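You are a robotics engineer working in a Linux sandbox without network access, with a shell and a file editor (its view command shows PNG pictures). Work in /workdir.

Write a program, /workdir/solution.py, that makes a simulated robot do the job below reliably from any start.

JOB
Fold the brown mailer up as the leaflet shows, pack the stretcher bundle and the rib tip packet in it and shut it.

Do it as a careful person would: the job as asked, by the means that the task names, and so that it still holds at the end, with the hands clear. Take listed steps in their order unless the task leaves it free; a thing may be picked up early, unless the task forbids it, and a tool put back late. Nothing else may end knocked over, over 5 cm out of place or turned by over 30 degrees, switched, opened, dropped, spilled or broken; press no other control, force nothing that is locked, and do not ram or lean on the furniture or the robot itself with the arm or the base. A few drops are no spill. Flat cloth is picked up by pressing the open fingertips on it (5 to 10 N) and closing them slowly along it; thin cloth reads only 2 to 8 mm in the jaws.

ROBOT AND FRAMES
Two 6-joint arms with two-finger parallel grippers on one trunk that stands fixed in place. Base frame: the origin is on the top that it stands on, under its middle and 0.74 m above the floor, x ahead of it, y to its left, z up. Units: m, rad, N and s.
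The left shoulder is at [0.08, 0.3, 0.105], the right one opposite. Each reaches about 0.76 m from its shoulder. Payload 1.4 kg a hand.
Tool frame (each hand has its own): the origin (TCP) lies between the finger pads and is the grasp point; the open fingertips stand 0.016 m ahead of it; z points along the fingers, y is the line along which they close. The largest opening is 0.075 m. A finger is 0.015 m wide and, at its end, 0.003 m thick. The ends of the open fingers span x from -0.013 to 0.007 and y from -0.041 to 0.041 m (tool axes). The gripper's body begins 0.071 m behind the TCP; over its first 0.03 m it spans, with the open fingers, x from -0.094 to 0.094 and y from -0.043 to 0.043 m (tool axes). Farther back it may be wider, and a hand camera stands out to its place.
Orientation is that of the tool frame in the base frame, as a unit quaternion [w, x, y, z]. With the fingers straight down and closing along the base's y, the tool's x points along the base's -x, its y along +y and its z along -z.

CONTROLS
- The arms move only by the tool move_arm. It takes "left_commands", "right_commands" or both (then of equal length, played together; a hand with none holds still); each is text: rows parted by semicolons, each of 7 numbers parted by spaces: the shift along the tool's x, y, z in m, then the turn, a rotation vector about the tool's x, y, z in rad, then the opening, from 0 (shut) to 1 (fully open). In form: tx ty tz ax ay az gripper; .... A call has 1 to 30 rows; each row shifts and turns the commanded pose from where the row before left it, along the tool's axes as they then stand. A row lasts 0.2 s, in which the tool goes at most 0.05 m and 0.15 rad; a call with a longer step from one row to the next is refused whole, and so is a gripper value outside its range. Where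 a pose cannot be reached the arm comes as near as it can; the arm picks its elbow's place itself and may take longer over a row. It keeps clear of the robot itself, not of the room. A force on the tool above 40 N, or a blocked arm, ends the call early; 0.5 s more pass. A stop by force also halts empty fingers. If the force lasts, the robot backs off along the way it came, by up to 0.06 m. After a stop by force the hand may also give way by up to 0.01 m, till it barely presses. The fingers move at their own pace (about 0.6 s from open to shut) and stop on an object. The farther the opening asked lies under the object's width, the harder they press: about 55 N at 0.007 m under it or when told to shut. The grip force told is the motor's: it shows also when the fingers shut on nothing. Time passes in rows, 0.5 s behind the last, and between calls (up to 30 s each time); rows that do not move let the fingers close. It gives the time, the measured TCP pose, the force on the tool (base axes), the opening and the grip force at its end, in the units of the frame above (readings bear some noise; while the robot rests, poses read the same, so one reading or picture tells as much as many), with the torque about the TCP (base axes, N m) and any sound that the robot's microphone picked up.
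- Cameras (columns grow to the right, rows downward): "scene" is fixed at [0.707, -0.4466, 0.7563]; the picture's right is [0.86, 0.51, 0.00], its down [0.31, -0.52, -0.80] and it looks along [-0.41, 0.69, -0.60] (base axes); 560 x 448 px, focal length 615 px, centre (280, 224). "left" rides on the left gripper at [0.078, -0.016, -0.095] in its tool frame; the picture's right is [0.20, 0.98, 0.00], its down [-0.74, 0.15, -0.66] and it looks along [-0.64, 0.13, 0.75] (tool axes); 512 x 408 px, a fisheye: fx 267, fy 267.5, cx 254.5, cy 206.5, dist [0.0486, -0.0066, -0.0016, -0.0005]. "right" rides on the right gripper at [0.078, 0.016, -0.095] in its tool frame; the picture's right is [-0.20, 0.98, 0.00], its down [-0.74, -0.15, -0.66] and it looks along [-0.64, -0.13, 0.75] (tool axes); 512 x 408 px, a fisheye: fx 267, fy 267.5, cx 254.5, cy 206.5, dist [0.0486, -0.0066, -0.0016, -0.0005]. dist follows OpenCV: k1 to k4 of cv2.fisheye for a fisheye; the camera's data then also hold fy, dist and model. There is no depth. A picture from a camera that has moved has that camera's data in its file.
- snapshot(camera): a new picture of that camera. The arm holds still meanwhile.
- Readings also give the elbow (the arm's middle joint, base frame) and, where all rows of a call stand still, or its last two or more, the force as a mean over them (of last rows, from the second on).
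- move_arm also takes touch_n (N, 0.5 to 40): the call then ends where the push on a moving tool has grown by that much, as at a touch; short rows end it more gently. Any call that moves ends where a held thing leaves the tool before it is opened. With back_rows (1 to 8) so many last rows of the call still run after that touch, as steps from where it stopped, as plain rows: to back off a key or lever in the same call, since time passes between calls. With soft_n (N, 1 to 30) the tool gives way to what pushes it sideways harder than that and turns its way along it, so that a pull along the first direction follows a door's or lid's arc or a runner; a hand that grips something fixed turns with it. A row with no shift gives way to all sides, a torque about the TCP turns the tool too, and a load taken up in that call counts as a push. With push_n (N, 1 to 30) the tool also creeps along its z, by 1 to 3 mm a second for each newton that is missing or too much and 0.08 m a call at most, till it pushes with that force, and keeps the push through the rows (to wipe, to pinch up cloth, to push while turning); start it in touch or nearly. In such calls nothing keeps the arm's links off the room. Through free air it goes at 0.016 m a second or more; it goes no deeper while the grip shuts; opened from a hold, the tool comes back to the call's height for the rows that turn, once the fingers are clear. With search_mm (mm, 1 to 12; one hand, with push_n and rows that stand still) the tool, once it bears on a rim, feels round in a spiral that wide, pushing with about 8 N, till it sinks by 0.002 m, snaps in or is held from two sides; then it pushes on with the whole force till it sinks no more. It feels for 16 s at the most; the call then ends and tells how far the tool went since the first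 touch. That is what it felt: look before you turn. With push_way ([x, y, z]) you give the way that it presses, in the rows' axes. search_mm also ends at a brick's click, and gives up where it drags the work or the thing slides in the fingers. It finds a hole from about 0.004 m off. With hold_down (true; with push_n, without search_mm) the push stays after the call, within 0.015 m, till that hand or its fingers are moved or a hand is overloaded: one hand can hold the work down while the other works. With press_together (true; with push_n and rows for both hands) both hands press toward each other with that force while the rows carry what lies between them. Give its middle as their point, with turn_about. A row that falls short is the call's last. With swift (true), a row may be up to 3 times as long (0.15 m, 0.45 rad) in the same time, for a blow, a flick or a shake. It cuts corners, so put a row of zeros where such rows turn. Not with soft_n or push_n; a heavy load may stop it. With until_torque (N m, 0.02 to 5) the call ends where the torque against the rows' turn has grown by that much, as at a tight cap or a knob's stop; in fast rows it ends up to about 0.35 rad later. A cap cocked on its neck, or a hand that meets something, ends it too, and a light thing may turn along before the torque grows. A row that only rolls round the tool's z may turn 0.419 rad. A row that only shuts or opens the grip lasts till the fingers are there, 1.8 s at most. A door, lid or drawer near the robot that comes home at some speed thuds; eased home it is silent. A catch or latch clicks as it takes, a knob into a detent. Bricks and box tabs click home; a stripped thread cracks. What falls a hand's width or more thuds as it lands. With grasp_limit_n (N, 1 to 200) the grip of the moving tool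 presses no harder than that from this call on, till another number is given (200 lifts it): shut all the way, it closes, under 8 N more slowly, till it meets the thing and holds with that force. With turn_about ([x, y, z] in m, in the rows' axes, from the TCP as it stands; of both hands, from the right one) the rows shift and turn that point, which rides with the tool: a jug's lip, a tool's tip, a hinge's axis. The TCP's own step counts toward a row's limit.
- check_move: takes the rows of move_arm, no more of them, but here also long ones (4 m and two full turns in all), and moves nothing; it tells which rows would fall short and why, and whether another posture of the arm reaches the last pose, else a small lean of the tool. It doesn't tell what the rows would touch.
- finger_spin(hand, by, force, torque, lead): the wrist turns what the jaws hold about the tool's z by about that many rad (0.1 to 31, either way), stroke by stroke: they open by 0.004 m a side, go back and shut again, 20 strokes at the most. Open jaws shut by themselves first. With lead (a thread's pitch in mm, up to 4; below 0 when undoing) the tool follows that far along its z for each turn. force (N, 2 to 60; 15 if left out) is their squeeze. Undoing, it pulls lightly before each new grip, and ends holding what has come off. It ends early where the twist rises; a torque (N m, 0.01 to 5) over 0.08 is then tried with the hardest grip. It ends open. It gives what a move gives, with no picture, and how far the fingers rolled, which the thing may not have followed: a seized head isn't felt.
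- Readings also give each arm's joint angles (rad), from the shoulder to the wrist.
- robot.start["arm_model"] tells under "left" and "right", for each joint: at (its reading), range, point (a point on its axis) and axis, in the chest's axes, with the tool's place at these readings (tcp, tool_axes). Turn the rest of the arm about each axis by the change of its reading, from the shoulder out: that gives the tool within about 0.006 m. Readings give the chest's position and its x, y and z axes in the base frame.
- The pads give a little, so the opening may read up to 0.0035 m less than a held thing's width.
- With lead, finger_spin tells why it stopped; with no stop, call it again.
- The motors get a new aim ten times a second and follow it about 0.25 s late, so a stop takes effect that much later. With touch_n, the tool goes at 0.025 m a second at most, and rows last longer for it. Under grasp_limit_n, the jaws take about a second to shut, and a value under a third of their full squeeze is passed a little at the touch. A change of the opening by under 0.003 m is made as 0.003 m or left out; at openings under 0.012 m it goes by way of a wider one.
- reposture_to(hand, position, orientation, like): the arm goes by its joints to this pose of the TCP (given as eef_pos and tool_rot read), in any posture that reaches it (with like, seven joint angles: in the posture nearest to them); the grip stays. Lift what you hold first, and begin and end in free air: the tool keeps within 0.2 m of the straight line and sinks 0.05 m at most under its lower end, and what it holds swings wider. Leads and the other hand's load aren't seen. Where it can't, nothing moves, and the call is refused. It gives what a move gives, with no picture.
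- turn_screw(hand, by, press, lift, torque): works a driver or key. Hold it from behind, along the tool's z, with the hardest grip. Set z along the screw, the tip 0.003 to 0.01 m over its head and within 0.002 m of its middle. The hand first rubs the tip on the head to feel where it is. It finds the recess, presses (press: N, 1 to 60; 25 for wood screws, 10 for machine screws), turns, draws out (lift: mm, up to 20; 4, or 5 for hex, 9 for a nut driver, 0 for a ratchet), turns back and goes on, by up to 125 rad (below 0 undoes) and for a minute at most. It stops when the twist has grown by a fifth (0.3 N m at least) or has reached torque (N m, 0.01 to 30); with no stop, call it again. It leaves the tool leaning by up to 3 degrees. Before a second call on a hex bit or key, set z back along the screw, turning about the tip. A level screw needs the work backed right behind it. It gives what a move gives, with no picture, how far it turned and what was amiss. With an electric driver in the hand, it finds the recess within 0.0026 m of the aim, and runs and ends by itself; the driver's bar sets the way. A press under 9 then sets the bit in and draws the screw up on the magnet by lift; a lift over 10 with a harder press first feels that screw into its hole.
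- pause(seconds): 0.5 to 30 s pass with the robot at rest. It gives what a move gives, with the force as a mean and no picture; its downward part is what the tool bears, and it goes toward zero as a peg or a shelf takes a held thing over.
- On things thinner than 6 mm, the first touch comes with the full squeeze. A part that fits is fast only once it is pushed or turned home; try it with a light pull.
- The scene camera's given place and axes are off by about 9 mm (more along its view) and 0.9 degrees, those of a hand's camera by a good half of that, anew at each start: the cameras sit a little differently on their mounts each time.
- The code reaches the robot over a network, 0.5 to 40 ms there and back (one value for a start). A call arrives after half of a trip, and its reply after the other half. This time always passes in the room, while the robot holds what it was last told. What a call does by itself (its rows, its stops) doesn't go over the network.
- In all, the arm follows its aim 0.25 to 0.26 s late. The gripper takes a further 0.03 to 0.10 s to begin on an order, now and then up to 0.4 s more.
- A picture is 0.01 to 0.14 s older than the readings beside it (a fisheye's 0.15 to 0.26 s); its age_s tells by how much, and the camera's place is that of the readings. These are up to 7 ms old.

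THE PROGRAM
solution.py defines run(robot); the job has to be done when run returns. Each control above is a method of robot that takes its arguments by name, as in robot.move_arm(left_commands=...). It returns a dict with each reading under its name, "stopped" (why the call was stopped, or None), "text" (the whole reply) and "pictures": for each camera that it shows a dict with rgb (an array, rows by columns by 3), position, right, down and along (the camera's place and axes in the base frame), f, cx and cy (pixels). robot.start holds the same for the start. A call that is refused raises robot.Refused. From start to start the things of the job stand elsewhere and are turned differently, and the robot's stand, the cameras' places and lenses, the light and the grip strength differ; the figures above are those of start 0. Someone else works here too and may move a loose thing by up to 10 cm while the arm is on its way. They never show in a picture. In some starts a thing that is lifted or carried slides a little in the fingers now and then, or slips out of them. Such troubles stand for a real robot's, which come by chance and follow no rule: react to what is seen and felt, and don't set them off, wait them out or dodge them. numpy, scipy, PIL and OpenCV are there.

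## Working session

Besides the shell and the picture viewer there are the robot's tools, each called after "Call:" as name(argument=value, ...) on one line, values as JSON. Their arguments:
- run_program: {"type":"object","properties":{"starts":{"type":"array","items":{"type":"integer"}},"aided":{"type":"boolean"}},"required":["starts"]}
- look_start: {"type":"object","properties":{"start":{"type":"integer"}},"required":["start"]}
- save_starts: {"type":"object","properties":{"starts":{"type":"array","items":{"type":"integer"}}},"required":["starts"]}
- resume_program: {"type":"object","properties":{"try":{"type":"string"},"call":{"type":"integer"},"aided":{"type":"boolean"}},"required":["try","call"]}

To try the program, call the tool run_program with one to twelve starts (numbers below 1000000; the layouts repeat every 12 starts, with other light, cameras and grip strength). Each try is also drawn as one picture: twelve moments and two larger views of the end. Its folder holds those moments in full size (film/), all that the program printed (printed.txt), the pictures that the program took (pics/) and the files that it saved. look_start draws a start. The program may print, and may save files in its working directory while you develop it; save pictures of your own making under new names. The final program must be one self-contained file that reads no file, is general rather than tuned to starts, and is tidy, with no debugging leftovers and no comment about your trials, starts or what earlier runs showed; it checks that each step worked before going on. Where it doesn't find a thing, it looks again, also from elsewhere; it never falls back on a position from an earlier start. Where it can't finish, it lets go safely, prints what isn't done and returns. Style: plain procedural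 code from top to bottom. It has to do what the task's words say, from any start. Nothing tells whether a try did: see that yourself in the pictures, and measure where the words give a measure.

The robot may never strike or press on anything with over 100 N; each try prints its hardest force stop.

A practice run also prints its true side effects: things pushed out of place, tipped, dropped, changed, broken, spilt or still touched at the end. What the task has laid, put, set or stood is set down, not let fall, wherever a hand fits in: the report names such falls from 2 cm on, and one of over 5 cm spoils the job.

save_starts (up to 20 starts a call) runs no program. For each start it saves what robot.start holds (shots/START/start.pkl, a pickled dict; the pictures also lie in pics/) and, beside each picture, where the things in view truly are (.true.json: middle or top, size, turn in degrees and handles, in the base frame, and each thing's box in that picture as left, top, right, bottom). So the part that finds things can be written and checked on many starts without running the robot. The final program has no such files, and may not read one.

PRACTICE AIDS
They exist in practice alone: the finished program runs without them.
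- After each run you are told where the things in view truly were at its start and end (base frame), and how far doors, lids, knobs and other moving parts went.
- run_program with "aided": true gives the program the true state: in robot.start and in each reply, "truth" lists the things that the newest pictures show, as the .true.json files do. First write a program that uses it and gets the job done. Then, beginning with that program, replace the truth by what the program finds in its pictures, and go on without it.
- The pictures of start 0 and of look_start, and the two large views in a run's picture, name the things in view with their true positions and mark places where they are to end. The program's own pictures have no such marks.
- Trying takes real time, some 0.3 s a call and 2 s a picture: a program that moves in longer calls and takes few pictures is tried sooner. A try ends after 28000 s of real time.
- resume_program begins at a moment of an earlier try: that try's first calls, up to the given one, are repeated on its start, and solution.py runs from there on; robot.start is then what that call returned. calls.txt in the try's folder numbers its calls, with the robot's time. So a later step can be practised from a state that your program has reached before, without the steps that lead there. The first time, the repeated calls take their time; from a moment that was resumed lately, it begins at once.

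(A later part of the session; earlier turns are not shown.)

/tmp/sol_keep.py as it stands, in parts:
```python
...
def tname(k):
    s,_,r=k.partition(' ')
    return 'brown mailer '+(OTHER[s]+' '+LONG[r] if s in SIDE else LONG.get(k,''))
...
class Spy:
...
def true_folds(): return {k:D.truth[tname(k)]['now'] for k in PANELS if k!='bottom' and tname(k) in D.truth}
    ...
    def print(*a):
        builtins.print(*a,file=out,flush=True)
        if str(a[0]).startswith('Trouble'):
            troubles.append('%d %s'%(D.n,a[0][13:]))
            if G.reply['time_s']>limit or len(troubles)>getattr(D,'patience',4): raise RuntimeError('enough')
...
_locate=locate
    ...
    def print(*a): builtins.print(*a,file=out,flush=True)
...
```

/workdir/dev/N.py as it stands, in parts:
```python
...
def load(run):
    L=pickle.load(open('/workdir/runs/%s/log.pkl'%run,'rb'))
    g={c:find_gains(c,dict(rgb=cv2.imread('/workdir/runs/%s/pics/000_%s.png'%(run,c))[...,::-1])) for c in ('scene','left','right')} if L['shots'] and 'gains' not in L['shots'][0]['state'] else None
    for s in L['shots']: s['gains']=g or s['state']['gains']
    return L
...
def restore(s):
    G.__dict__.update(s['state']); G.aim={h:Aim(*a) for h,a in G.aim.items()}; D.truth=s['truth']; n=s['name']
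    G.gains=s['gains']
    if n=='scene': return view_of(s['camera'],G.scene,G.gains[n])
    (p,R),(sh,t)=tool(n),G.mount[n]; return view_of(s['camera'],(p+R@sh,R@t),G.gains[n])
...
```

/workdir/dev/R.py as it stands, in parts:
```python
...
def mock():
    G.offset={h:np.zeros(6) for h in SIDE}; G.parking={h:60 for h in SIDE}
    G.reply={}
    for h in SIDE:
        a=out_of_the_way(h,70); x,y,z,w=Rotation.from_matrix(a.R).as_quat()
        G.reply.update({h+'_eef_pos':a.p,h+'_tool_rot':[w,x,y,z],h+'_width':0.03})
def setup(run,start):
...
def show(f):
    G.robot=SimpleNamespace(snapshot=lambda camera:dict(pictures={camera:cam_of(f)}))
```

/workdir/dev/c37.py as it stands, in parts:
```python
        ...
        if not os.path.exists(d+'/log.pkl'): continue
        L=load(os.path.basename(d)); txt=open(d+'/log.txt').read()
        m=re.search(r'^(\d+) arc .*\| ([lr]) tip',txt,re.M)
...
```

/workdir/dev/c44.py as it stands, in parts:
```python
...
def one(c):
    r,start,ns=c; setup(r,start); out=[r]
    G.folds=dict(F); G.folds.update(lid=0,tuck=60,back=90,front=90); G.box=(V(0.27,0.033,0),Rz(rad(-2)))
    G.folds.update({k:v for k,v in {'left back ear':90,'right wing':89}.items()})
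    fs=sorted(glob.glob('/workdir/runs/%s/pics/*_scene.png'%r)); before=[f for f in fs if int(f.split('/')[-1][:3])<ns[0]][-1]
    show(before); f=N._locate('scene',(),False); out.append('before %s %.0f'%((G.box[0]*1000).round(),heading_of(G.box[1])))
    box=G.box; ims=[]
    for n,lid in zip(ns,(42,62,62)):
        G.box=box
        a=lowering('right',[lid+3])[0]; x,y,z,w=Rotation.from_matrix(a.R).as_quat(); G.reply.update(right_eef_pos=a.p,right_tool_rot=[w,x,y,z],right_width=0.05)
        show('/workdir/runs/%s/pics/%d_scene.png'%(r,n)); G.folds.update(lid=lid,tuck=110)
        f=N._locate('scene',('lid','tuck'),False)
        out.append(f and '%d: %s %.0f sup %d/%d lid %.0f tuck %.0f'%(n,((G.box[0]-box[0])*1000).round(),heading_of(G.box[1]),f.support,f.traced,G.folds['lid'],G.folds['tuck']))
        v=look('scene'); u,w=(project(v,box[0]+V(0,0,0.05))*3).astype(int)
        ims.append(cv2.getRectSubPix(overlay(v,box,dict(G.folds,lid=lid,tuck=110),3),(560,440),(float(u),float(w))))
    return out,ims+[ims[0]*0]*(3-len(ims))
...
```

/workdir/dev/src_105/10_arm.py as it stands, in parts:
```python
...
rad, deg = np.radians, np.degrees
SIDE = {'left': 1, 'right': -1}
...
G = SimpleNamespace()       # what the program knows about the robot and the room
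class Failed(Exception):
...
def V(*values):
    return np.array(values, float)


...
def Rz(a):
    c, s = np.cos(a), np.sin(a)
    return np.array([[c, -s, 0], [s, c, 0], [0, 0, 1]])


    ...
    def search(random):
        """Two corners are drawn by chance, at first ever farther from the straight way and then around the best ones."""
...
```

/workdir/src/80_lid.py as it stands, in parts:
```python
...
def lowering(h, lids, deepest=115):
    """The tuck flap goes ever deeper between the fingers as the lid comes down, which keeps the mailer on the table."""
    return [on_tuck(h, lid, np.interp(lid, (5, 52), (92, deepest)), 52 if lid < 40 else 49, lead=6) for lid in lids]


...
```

View /workdir/pics/m.png

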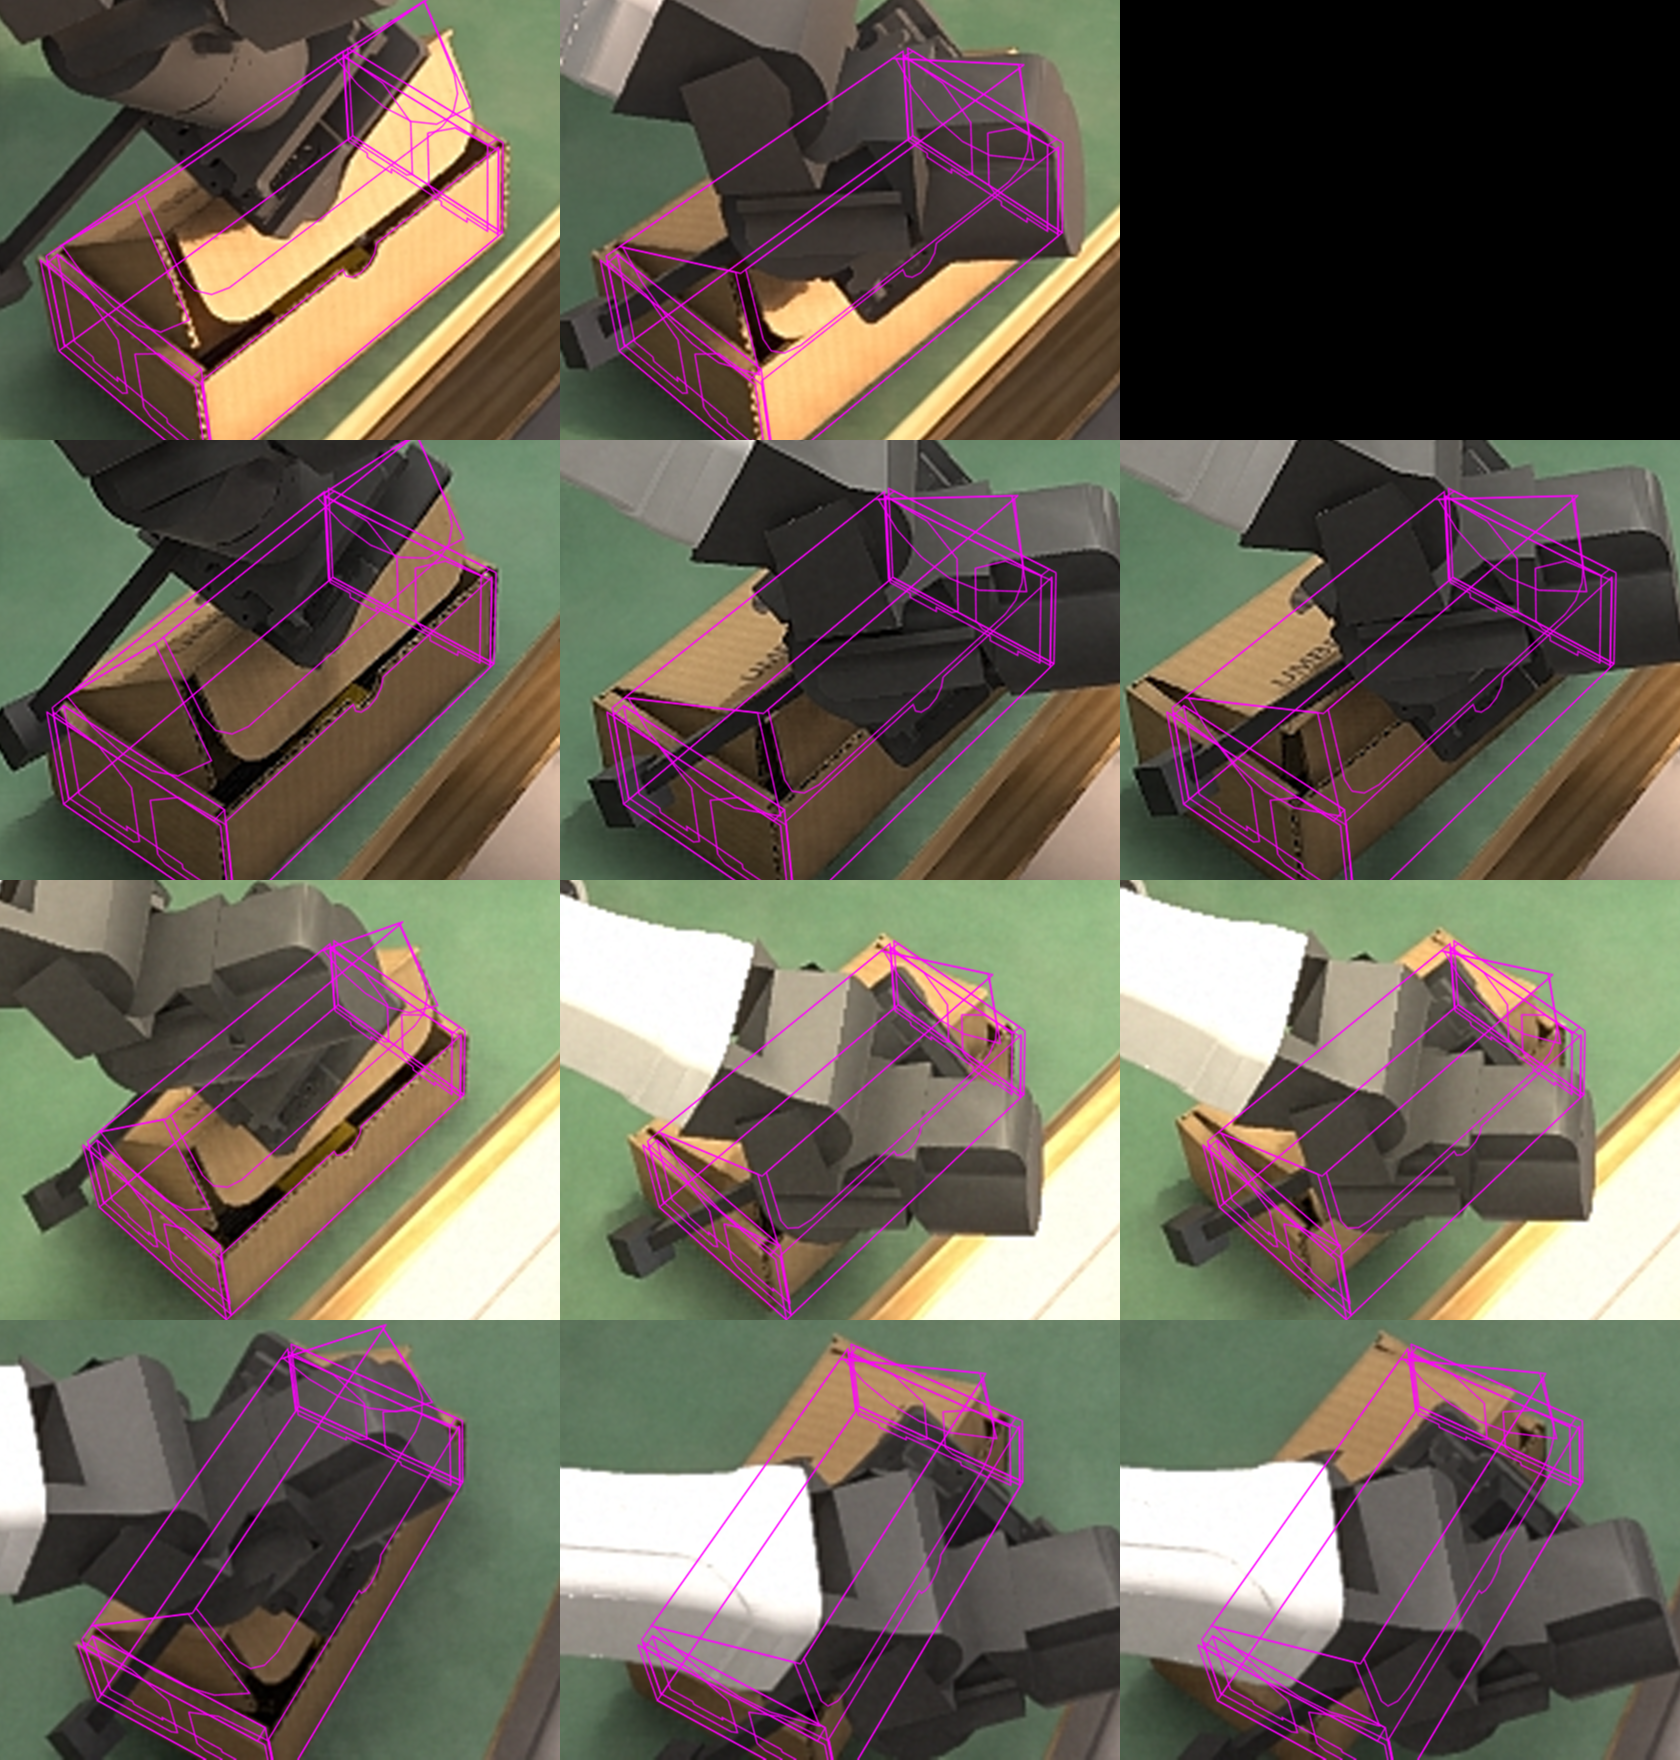

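```bash
cd /workdir && awk '/ arc box/{p=1} p' runs/110_start252/log.txt | grep -v "lid angle" | cut -c1-150 | head -34; grep -B2 " arc box" runs/110_start252/log.txt | cut -c1-140; echo; awk '/ arc box/{p=1} p' runs/110_start260/log.txt | grep -v "lid angle" | cut -c1-150 | head -20; cd dev; python3 - <<'E'
from N import *
import re
for d in sorted(glob.glob('/workdir/runs/110_*')):
    L=pickle.load(open(d+'/log.pkl','rb')); t=open(d+'/log.txt').read(); i=t.find(' arc box'); n=int(re.search(r'(\d+) arc box',t)[1])
    pre=re.findall(r'\d+ [LR] .*',t[:i])[-1]
    s=re.search(r'\d+ S .*',t[i:])[0]
    T=[e['truth'] for e in L['log'] if e['n']==int(s.split()[0])][0]
    print(d[-8:],'lid %.0f tuck %.0f'%(T[tname('lid')]['now'],T[tname('tuck')]['now']),'|',s[4:],'|',pre[4:])
E
```

```text
338 arc box 269,27,0 th -4 |l=6 lt=80 | r tip [-28 -13 159] err [-1  2  5] 1deg w56.0
339 follow [0. 0. 0.] box 269,27,0 th -4 |l=10 lt=91 | r tip [-14 -15 150] err [ 1  0 -1] 1deg w52.2
340 follow [-0.3 -0.2  0.4] box 269,27,0 th -4 |l=16 | r tip [ -5 -15 145] err [1 0 1] 1deg w52.2
341 follow [-0.5 -0.   0.2] box 269,27,0 th -4 |l=22 lt=93 | r tip [  2 -15 139] err [1 0 2] 1deg w52.2
342 follow [-0.6  0.2 -0.1] box 269,27,0 th -4 |l=29 lt=95 | r tip [  9 -14 131] err [2 1 2] 1deg w52.2
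343 follow [-0.8  0.3 -0.4] box 269,27,0 th -4 |l=35 lt=100 | r tip [ 13 -14 122] err [2 1 1] 1deg w52.2
344 follow [-1.1  0.1 -0.4] box 269,27,0 th -4 |l=42 lt=101 | r tip [ 17 -13 112] err [2 2 0] 1deg w52.5
345 follow [-1.4 -0.3 -0. ] box 269,27,0 th -4 |l=49 lt=106 | r tip [ 20 -13 104] err [0 2 1] 1deg w49.0
   346 S 96/109 m0.09 moved 5 err [10 -1  0] -0.3 lt+3
347 follow [0. 0. 0.] box 269,27,0 th -4 |l=52 | r tip [ 23 -14 101] err [3 1 0] 1deg w49.0
348 follow [-0.5 -0.2  0.2] box 268,27,0 th -4 |l=57 lt=105 | r tip [ 25 -14  94] err [4 1 2] 2deg w48.6
349 follow [-1.   0.1 -0.5] box 268,27,0 th -4 | | r tip [ 26 -13  93] err [2 2 9] 2deg w49.0
350 follow [-1.3  0.8 -2.8] box 264,26,0 th -5 |l=69 | r tip [ 24 -13  79] err [-1  2  0] 1deg w48.3
351 follow [-1.2  0.3 -2.6] box 264,26,0 th -5 | | r tip [ 24 -13  79] err [-2  2  5] 1deg w48.0
352 follow [-1.   0.3 -3.7] box 264,26,0 th -5 | | r tip [ 24 -14  79] err [-1  1  5] 1deg w48.0
   353 S 136/149 m0.05 moved 5 err [11 -1  0] 2.6 lt+5
354 follow [0. 0. 0.] box 254,22,0 th -7 |fw=89 l=72 lt=102 | r tip [ 11 -23  81] err [ -4  -7 -17] 4deg w48.3
355 follow [ 0.1 -0.8  4.2] box 251,23,0 th -7 | | r tip [ 10 -20  85] err [-5 -5 -5] 2deg w48.3
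356 follow [ 0.8 -0.3  5. ] box 251,23,0 th -7 | | r tip [ 12 -16  83] err [-5  0  0] 1deg w48.3
357 follow [ 1.5 -0.5  5.2] box 251,23,0 th -7 |l=70 | r tip [ 16 -15  81] err [-3  0  3] 0deg w48.3
358 follow [ 1.9 -0.3  4.5] box 251,23,0 th -7 | | r tip [ 17 -13  80] err [-2  2  5] 0deg w48.6
359 follow [ 2.1 -0.5  3.4] box 251,23,0 th -7 | | r tip [ 17 -13  79] err [-2  2  5] 1deg w48.3
   360 S 137/143 m0.04 moved 17 err [10 -1  0] 1.9 lt+8
361 follow [0. 0. 0.] box 251,21,0 th -8 |l=72 | r tip [31 -7 76] err [5 8 1] 2deg w48.6
362 follow [-0.5 -2.3  0.9] box 249,15,0 th -9 |l=76 | r tip [ 28 -15  73] err [-1  0 -3] 2deg w48.6
363 follow [-0.4 -3.   2.1] box 249,14,0 th -10 |l=82 lt=96 | r tip [ 25 -27  66] err [ -9 -11 -12] 6deg w57.6
364 follow [ 0.5 -1.8  3.5] box 249,14,0 th -10 |l=86 lt=94 | r tip [ 28 -28  68] err [-12 -12 -11] 6deg w65.6
365 follow [ 2.  -0.   3.8] box 259,19,0 th -9 |l=88 lt=91 | r tip [ 40 -22  67] err [-3 -6 -4] 3deg w69.8
366 follow [2.4 1.3 3.4] box 259,19,0 th -9 |l=91 lt=88 | r tip [ 39 -21  64] err [-5 -5  0] 2deg w69.8
367 follow [3.5 3.3 1.6] box 259,19,0 th -9 | | r tip [ 40 -21  63] err [-4 -6 -2] 2deg w69.8
368 follow [4.3 5.2 0.3] box 259,19,0 th -9 | | r tip [ 39 -21  63] err [-5 -6 -2] 3deg w69.8
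   371 S 245/295 m0.05 moved 7 err [9 0 0] 2.7 l-4
   372 S 278/335 m0.05 moved 0 err [9 0 0] 2.6 l-16 lt+3
374 pressed box 259,20,0 th -9 | | r tip [ 23 -26  60] err [ -5 -10  -5] 4deg w0.0
   335 S 328/359 m0.11 moved 1 err [8 0 0] 2.2 
   337 R 131/176 m0.01 moved 3 err [8 3 0] 0.3  dq [ 0.  -0.3 -0.2 -0.5 -0.2 -0.1]
338 arc box 269,27,0 th -4 |l=6 lt=80 | r tip [-28 -13 159] err [-1  2  5] 1deg w56.0

349 arc box 263,32,0 th -5 |fw=90 l=5 lt=87 | r tip [-28 -15 160] err [0 0 5] 1deg w55.6
350 follow [0. 0. 0.] box 263,32,0 th -5 |l=9 lt=99 | r tip [-12 -17 148] err [ 2 -2 -3] 2deg w51.7
351 follow [-0.8 -0.1  0.7] box 263,32,0 th -5 |l=14 lt=103 | r tip [ -6 -17 142] err [ 1 -2 -2] 1deg w51.7
352 follow [-1.   0.3  0.8] box 263,32,0 th -5 |l=16 lt=109 | r tip [ -3 -16 136] err [-3 -1  0] 0deg w51.7
353 follow [-0.3  0.8  0.3] box 263,32,0 th -5 |l=23 lt=112 | r tip [  4 -16 127] err [-2 -1 -2] 0deg w51.9
354 follow [0.  0.9 0.4] box 263,32,0 th -5 |l=29 | r tip [ 11 -16 121] err [-1 -1  0] 1deg w51.9
355 follow [0.2 1.4 0.1] box 263,32,0 th -5 |l=36 | r tip [ 15 -16 113] err [ 0 -1  0] 1deg w51.9
356 follow [ 0.2  1.7 -0.2] box 264,32,0 th -5 |l=44 lt=116 | r tip [ 19 -15 104] err [0 0 0] 1deg w49.3
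   357 S 261/286 m0.11 moved 6 err [8 1 0] 2.0 l+4 lt-4
358 follow [0. 0. 0.] box 264,32,0 th -5 |l=46 | r tip [ 21 -16 100] err [ 1 -1  0] 1deg w49.3
359 follow [-0.2  0.2 -0. ] box 264,32,0 th -5 |l=53 | r tip [ 24 -15  92] err [3 0 0] 1deg w49.6
360 follow [-0.5  0.4 -0. ] box 261,33,0 th -5 |l=61 | r tip [ 24 -15  82] err [ 0  0 -2] 1deg w49.3
361 follow [-0.5  0.2  0.5] box 255,32,0 th -5 |l=66 | r tip [ 20 -16  74] err [-5  0 -4] 1deg w49.3
362 follow [0. 0. 0.] box 255,32,0 th -5 |l=69 lt=114 | r tip [ 22 -16  72] err [-4 -1 -4] 2deg w49.3
363 follow [ 0.6 -0.5  1.1] box 255,32,0 th -5 |l=73 lt=107 | r tip [ 25 -15  71] err [-3  0 -6] 3deg w49.3
364 follow [ 1.  -1.3  2.7] box 257,31,0 th -5 |lt=102 | r tip [ 26 -18  74] err [-8 -3 -5] 4deg w58.4
365 follow [ 1.9 -1.3  3.3] box 265,29,0 th -4 |l=79 lt=99 | r tip [ 34 -20  72] err [-6 -5 -6] 3deg w66.6
366 follow [ 2.6 -0.8  3.9] box 267,28,0 th -4 |l=85 lt=94 | r tip [ 38 -20  69] err [-5 -5 -2] 2deg w69.7
367 follow [3.4 0.6 3. ] box 267,28,0 th -4 |l=91 lt=88 | r tip [ 39 -20  64] err [-5 -5 -1] 2deg w69.9
368 follow [4.4 2.3 1.7] box 267,28,0 th -4 | | r tip [ 39 -21  63] err [-5 -5 -1] 2deg w69.9Traceback (most recent call last):
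  File "<stdin>", line 7, in <module>
IndexError: list index out of range
```

```bash
cd /workdir/dev && cat > c45.py <<'E'
from R import *
import N,multiprocessing as mp,re
def one(d):
    run=d.split('/')[-1]; L=load(run); t=open(d+'/log.txt').read(); i=t.find(' arc box')
    m=re.search(r'(\d+) S (.*)',t[i:]) if i>0 else None
    if not m: return run
    s=[s for s in L['shots'] if s['n']==int(m[1]) and s['name']=='scene'][0]; restore(s)
    G.robot=SimpleNamespace(snapshot=lambda camera:dict(pictures={camera:s['camera']}))
    f=N._locate(*s['obs']); T=true_folds()
    return run,'true %.0f/%.0f'%(T['lid'],T['tuck']),f and 'seen %.0f/%.0f'%(f.folds['lid'],f.folds['tuck'])
F=dict(load('110_start260')['shots'][-2]['state']['folds'])
START={0:(0.257,0.204,52),1:(0.209,-0.174,92),2:(0.21,0.158,59),3:(0.202,0.228,82),4:(0.231,0.214,75),5:(0.166,0.118,87),6:(0.213,0.127,96),7:(0.179,0.129,113),8:(0.236,0.198,77),9:(0.242,0.159,69),10:(0.238,-0.134,110),11:(0.242,0.194,78)}
def two(d):
    r=d.split('/')[-1]; k=int(r.split('start')[1])%12
    import io,contextlib
    with contextlib.redirect_stdout(io.StringIO()): setup(r,START[k])
    fs=sorted(glob.glob(d+'/pics/*.png')); j=max(i for i,f in enumerate(fs) if 'scene' not in f); h=fs[j].split('_')[-1][:-4]
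    G.folds=dict(F); G.folds.update({'lid':0,'tuck':60,'back':90,'front':90,'left back ear':90,'right wing':89}); G.box=(V(0.27,-0.033*SIDE[h],0),Rz(rad(2*SIDE[h])))
    show(fs[j-1]); N._locate('scene',(),False)
    a=lowering(h,[44])[0]; x,y,z,w=Rotation.from_matrix(a.R).as_quat(); G.reply.update({h+'_eef_pos':a.p,h+'_tool_rot':[w,x,y,z],h+'_width':0.05})
    show(fs[j+1]); G.folds.update(lid=42,tuck=110); f=N._locate('scene',('lid','tuck'),False)
    n=[int(f.split('/')[-1][:3]) for f in fs[j:]]
    return r,f and 'seen %.0f/%.0f'%(f.folds['lid'],f.folds['tuck']),[b-a for a,b in zip(n,n[1:])][:4]
with mp.Pool(2) as p:
    for o in p.map(one,sorted(glob.glob('/workdir/runs/110_*')),1): print(o)
    for o in p.map(two,[d for d in sorted(glob.glob('/workdir/runs/11[12]_*')) if d[-3:] not in('267','272','278')],1): print(o)
E
python3 c45.py
```

```text
('110_start223', 'true 46/120', 'seen 51/99')
('110_start231', 'true 42/117', 'seen 49/109')
('110_start238', 'true 40/124', 'seen 43/109')
('110_start243', 'true 41/119', 'seen 53/109')
('110_start252', 'true 49/106', 'seen 51/110')
('110_start254', 'true 47/112', 'seen 49/110')
('110_start256', 'true 42/117', 'seen 47/110')
('110_start258', 'true 46/116', 'seen 52/93')
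('110_start260', 'true 44/116', 'seen 48/112')
('110_start261', 'true 40/123', 'seen 50/110')
('110_start65', 'true 48/114', 'seen 50/115')
('110_start97', 'true 39/126', 'seen 27/110')
('111_start264', 'seen 45/110', [9, 15, 1, 8])
('111_start265', 'seen 51/110', [9, 15, 1, 6])
('111_start266', 'seen 53/107', [9, 8, 7, 12])
('111_start268', 'seen 48/108', [9, 16, 1, 8])
('111_start269', 'seen 47/113', [9, 15, 1, 6])
('111_start270', 'seen 49/110', [9, 16, 1, 8])
('111_start271', 'seen 47/110', [9, 16, 1, 8])
('111_start273', 'seen 46/110', [9, 15, 1, 8])
('111_start274', 'seen 49/110', [9, 16, 1, 8])
('111_start275', 'seen 45/110', [9, 15, 1, 7])
('112_start276', 'seen 52/110', [9, 7, 7, 11])
('112_start277', 'seen 41/112', [9, 15, 1, 6])
('112_start279', 'seen 69/110', [9, 15, 1, 6])
('112_start280', 'seen 47/115', [9, 16, 1, 8])
('112_start281', 'seen 41/110', [9, 15, 1, 6])
('112_start282', 'seen 52/115', [9, 7, 7, 12])
('112_start283', 'seen 48/117', [9, 16, 1, 8])
('112_start284', 'seen 47/108', [9, 15, 1, 7])
('112_start285', 'seen 45/110', [9, 16, 1, 8])
('112_start286', 'seen 51/110', [9, 15, 1, 8])
('112_start287', 'seen 45/111', [9, 15, 1, 7])
```

```bash
cd /workdir && cmp solution.py dev/release_112.py && echo same && python3 -m py_compile solution.py && wc -l solution.py && grep -nE "open\(|pickle|truth|imwrite|\.save\(|np\.load|TODO|DEBUG|debug" solution.py | head -20
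```

```text
same
2103 solution.py
```

```bash
cd /workdir && grep -niE "start [0-9]|run [0-9]|trial|earlier run|tried|practice|aided" solution.py | head -20; sed -n 1,40p solution.py; tail -70 solution.py
```

```text
834:        tried = {**folds, name: angle}
835:        return (weight * card[silhouette(view, box, outline_of(tried))].sum() + rim_score(view, box, tried, name)
"""Fold the mailer, pack the two goods in it and shut it."""
import itertools
import re
from collections import namedtuple
from types import SimpleNamespace

import cv2
import numpy as np
from scipy.optimize import least_squares
from scipy.spatial.distance import cdist
from scipy.spatial.transform import Rotation

rad, deg = np.radians, np.degrees
SIDE = {'left': 1, 'right': -1}
OTHER = {'left': 'right', 'right': 'left'}
X, Y, Z = np.eye(3)
ZERO = np.zeros(3)
G = SimpleNamespace()       # what the program knows about the robot and the room


class Failed(Exception):
    """A step did not work."""


# ---------------------------------------------------------------- geometry

def V(*values):
    return np.array(values, float)


def unit(v):
    return v / (np.linalg.norm(v, axis=-1, keepdims=True) + 1e-12)


def sind(a):
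    return np.sin(rad(a))


def cosd(a):
    return np.cos(rad(a))
def let_go():
    """Put back what is carried, release the mailer and park both hands."""
    for h in sorted(SIDE, key=lambda h: h == G.holder):
        try:
            G.aim[h] = Aim(*tool(h))
            if G.carried and G.carried[0] == h and is_held(*G.carried[:2]):
                swing(h, shifted(G.carried[2], 0.085 * Z), 0.09)
                go(h, G.carried[2], step=0.015)
                set_grip(h, (width(h) + 0.02) / 0.075)
            if np.linalg.norm(G.aim[h].p - parked(h).p) > 0.03:
                leave(h)
            anchor(h, parked(h))
        except (Failed, G.robot.Refused) as trouble:
            print('The %s hand could not draw back: %s' % (h, trouble))
    G.holder = G.carried = None


def find_mailer(*names):
    """Find the mailer and some of its folds with the scene camera, or else with the hands' cameras."""
    found = observe(*names)
    for (x, heading), h in itertools.product(((0.3, 100), (0.38, 120)), SIDE):
        if not found:
            swing(h, shifted(Aim(*for_hand(h, V(x, -0.3, 0.14), downward(heading, 25)), 1.0), G.box[0] * Y))
            found = locate(h, names, False)
            park(h)
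    if not found:
        raise Failed('the mailer is nowhere to be seen')
    return found


def steps():
    """The steps in the leaflet's order: what each is for, its function and argument, and the folds that it moves."""
    h, g = G.first, OTHER[G.first]
    found = [('the front wall', fold_front, (), ['front']), ('the back wall', fold_back, (), ['back'])]
    for k in (h, g):
        found += [('the %s ears' % k, fold_ears, [k], ['back', k + ' front ear', k + ' back ear']),
                  ('the %s flap' % k, lift_flap, [k], [k + ' front ear', k + ' back ear', k + ' outer']),
                  ('the %s side wall' % k, lock_side, [k], ['back', k + ' outer', k + ' top', k + ' inner'])]
    found += [('the %s good' % which, pack_good, (), []) for which in ('first', 'second')]
    found += [('the tuck flap', fold_tuck, [h], ['tuck'])]
    found += [('the %s wing' % k, fold_wing, [k], [k + ' wing']) for k in (g, h)]
    return found + [('the lid', shut_lid, [h], ['lid', 'tuck'])]


def attempt(what, step, arguments, names):
    for left in range(3, -1, -1):
        try:
            return step(*arguments)
        except (Failed, G.robot.Refused) as trouble:
            print('Trouble with %s: %s.' % (what, trouble))
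            if not left:
                raise
        let_go()
        find_mailer(*names)


def run(robot):
    undone = ['the mailer']
    try:
        wake(robot)
        calibrate()
        find_goods()
        undone = [step[0] for step in steps()]
        for step in steps():
            attempt(*step)
            undone.pop(0)
        print('The mailer is folded, packed and shut.')
    except Exception as trouble:
        print('Stopped, since %s. Not done: %s.' % (trouble, ', '.join(undone)))
        let_go()
```

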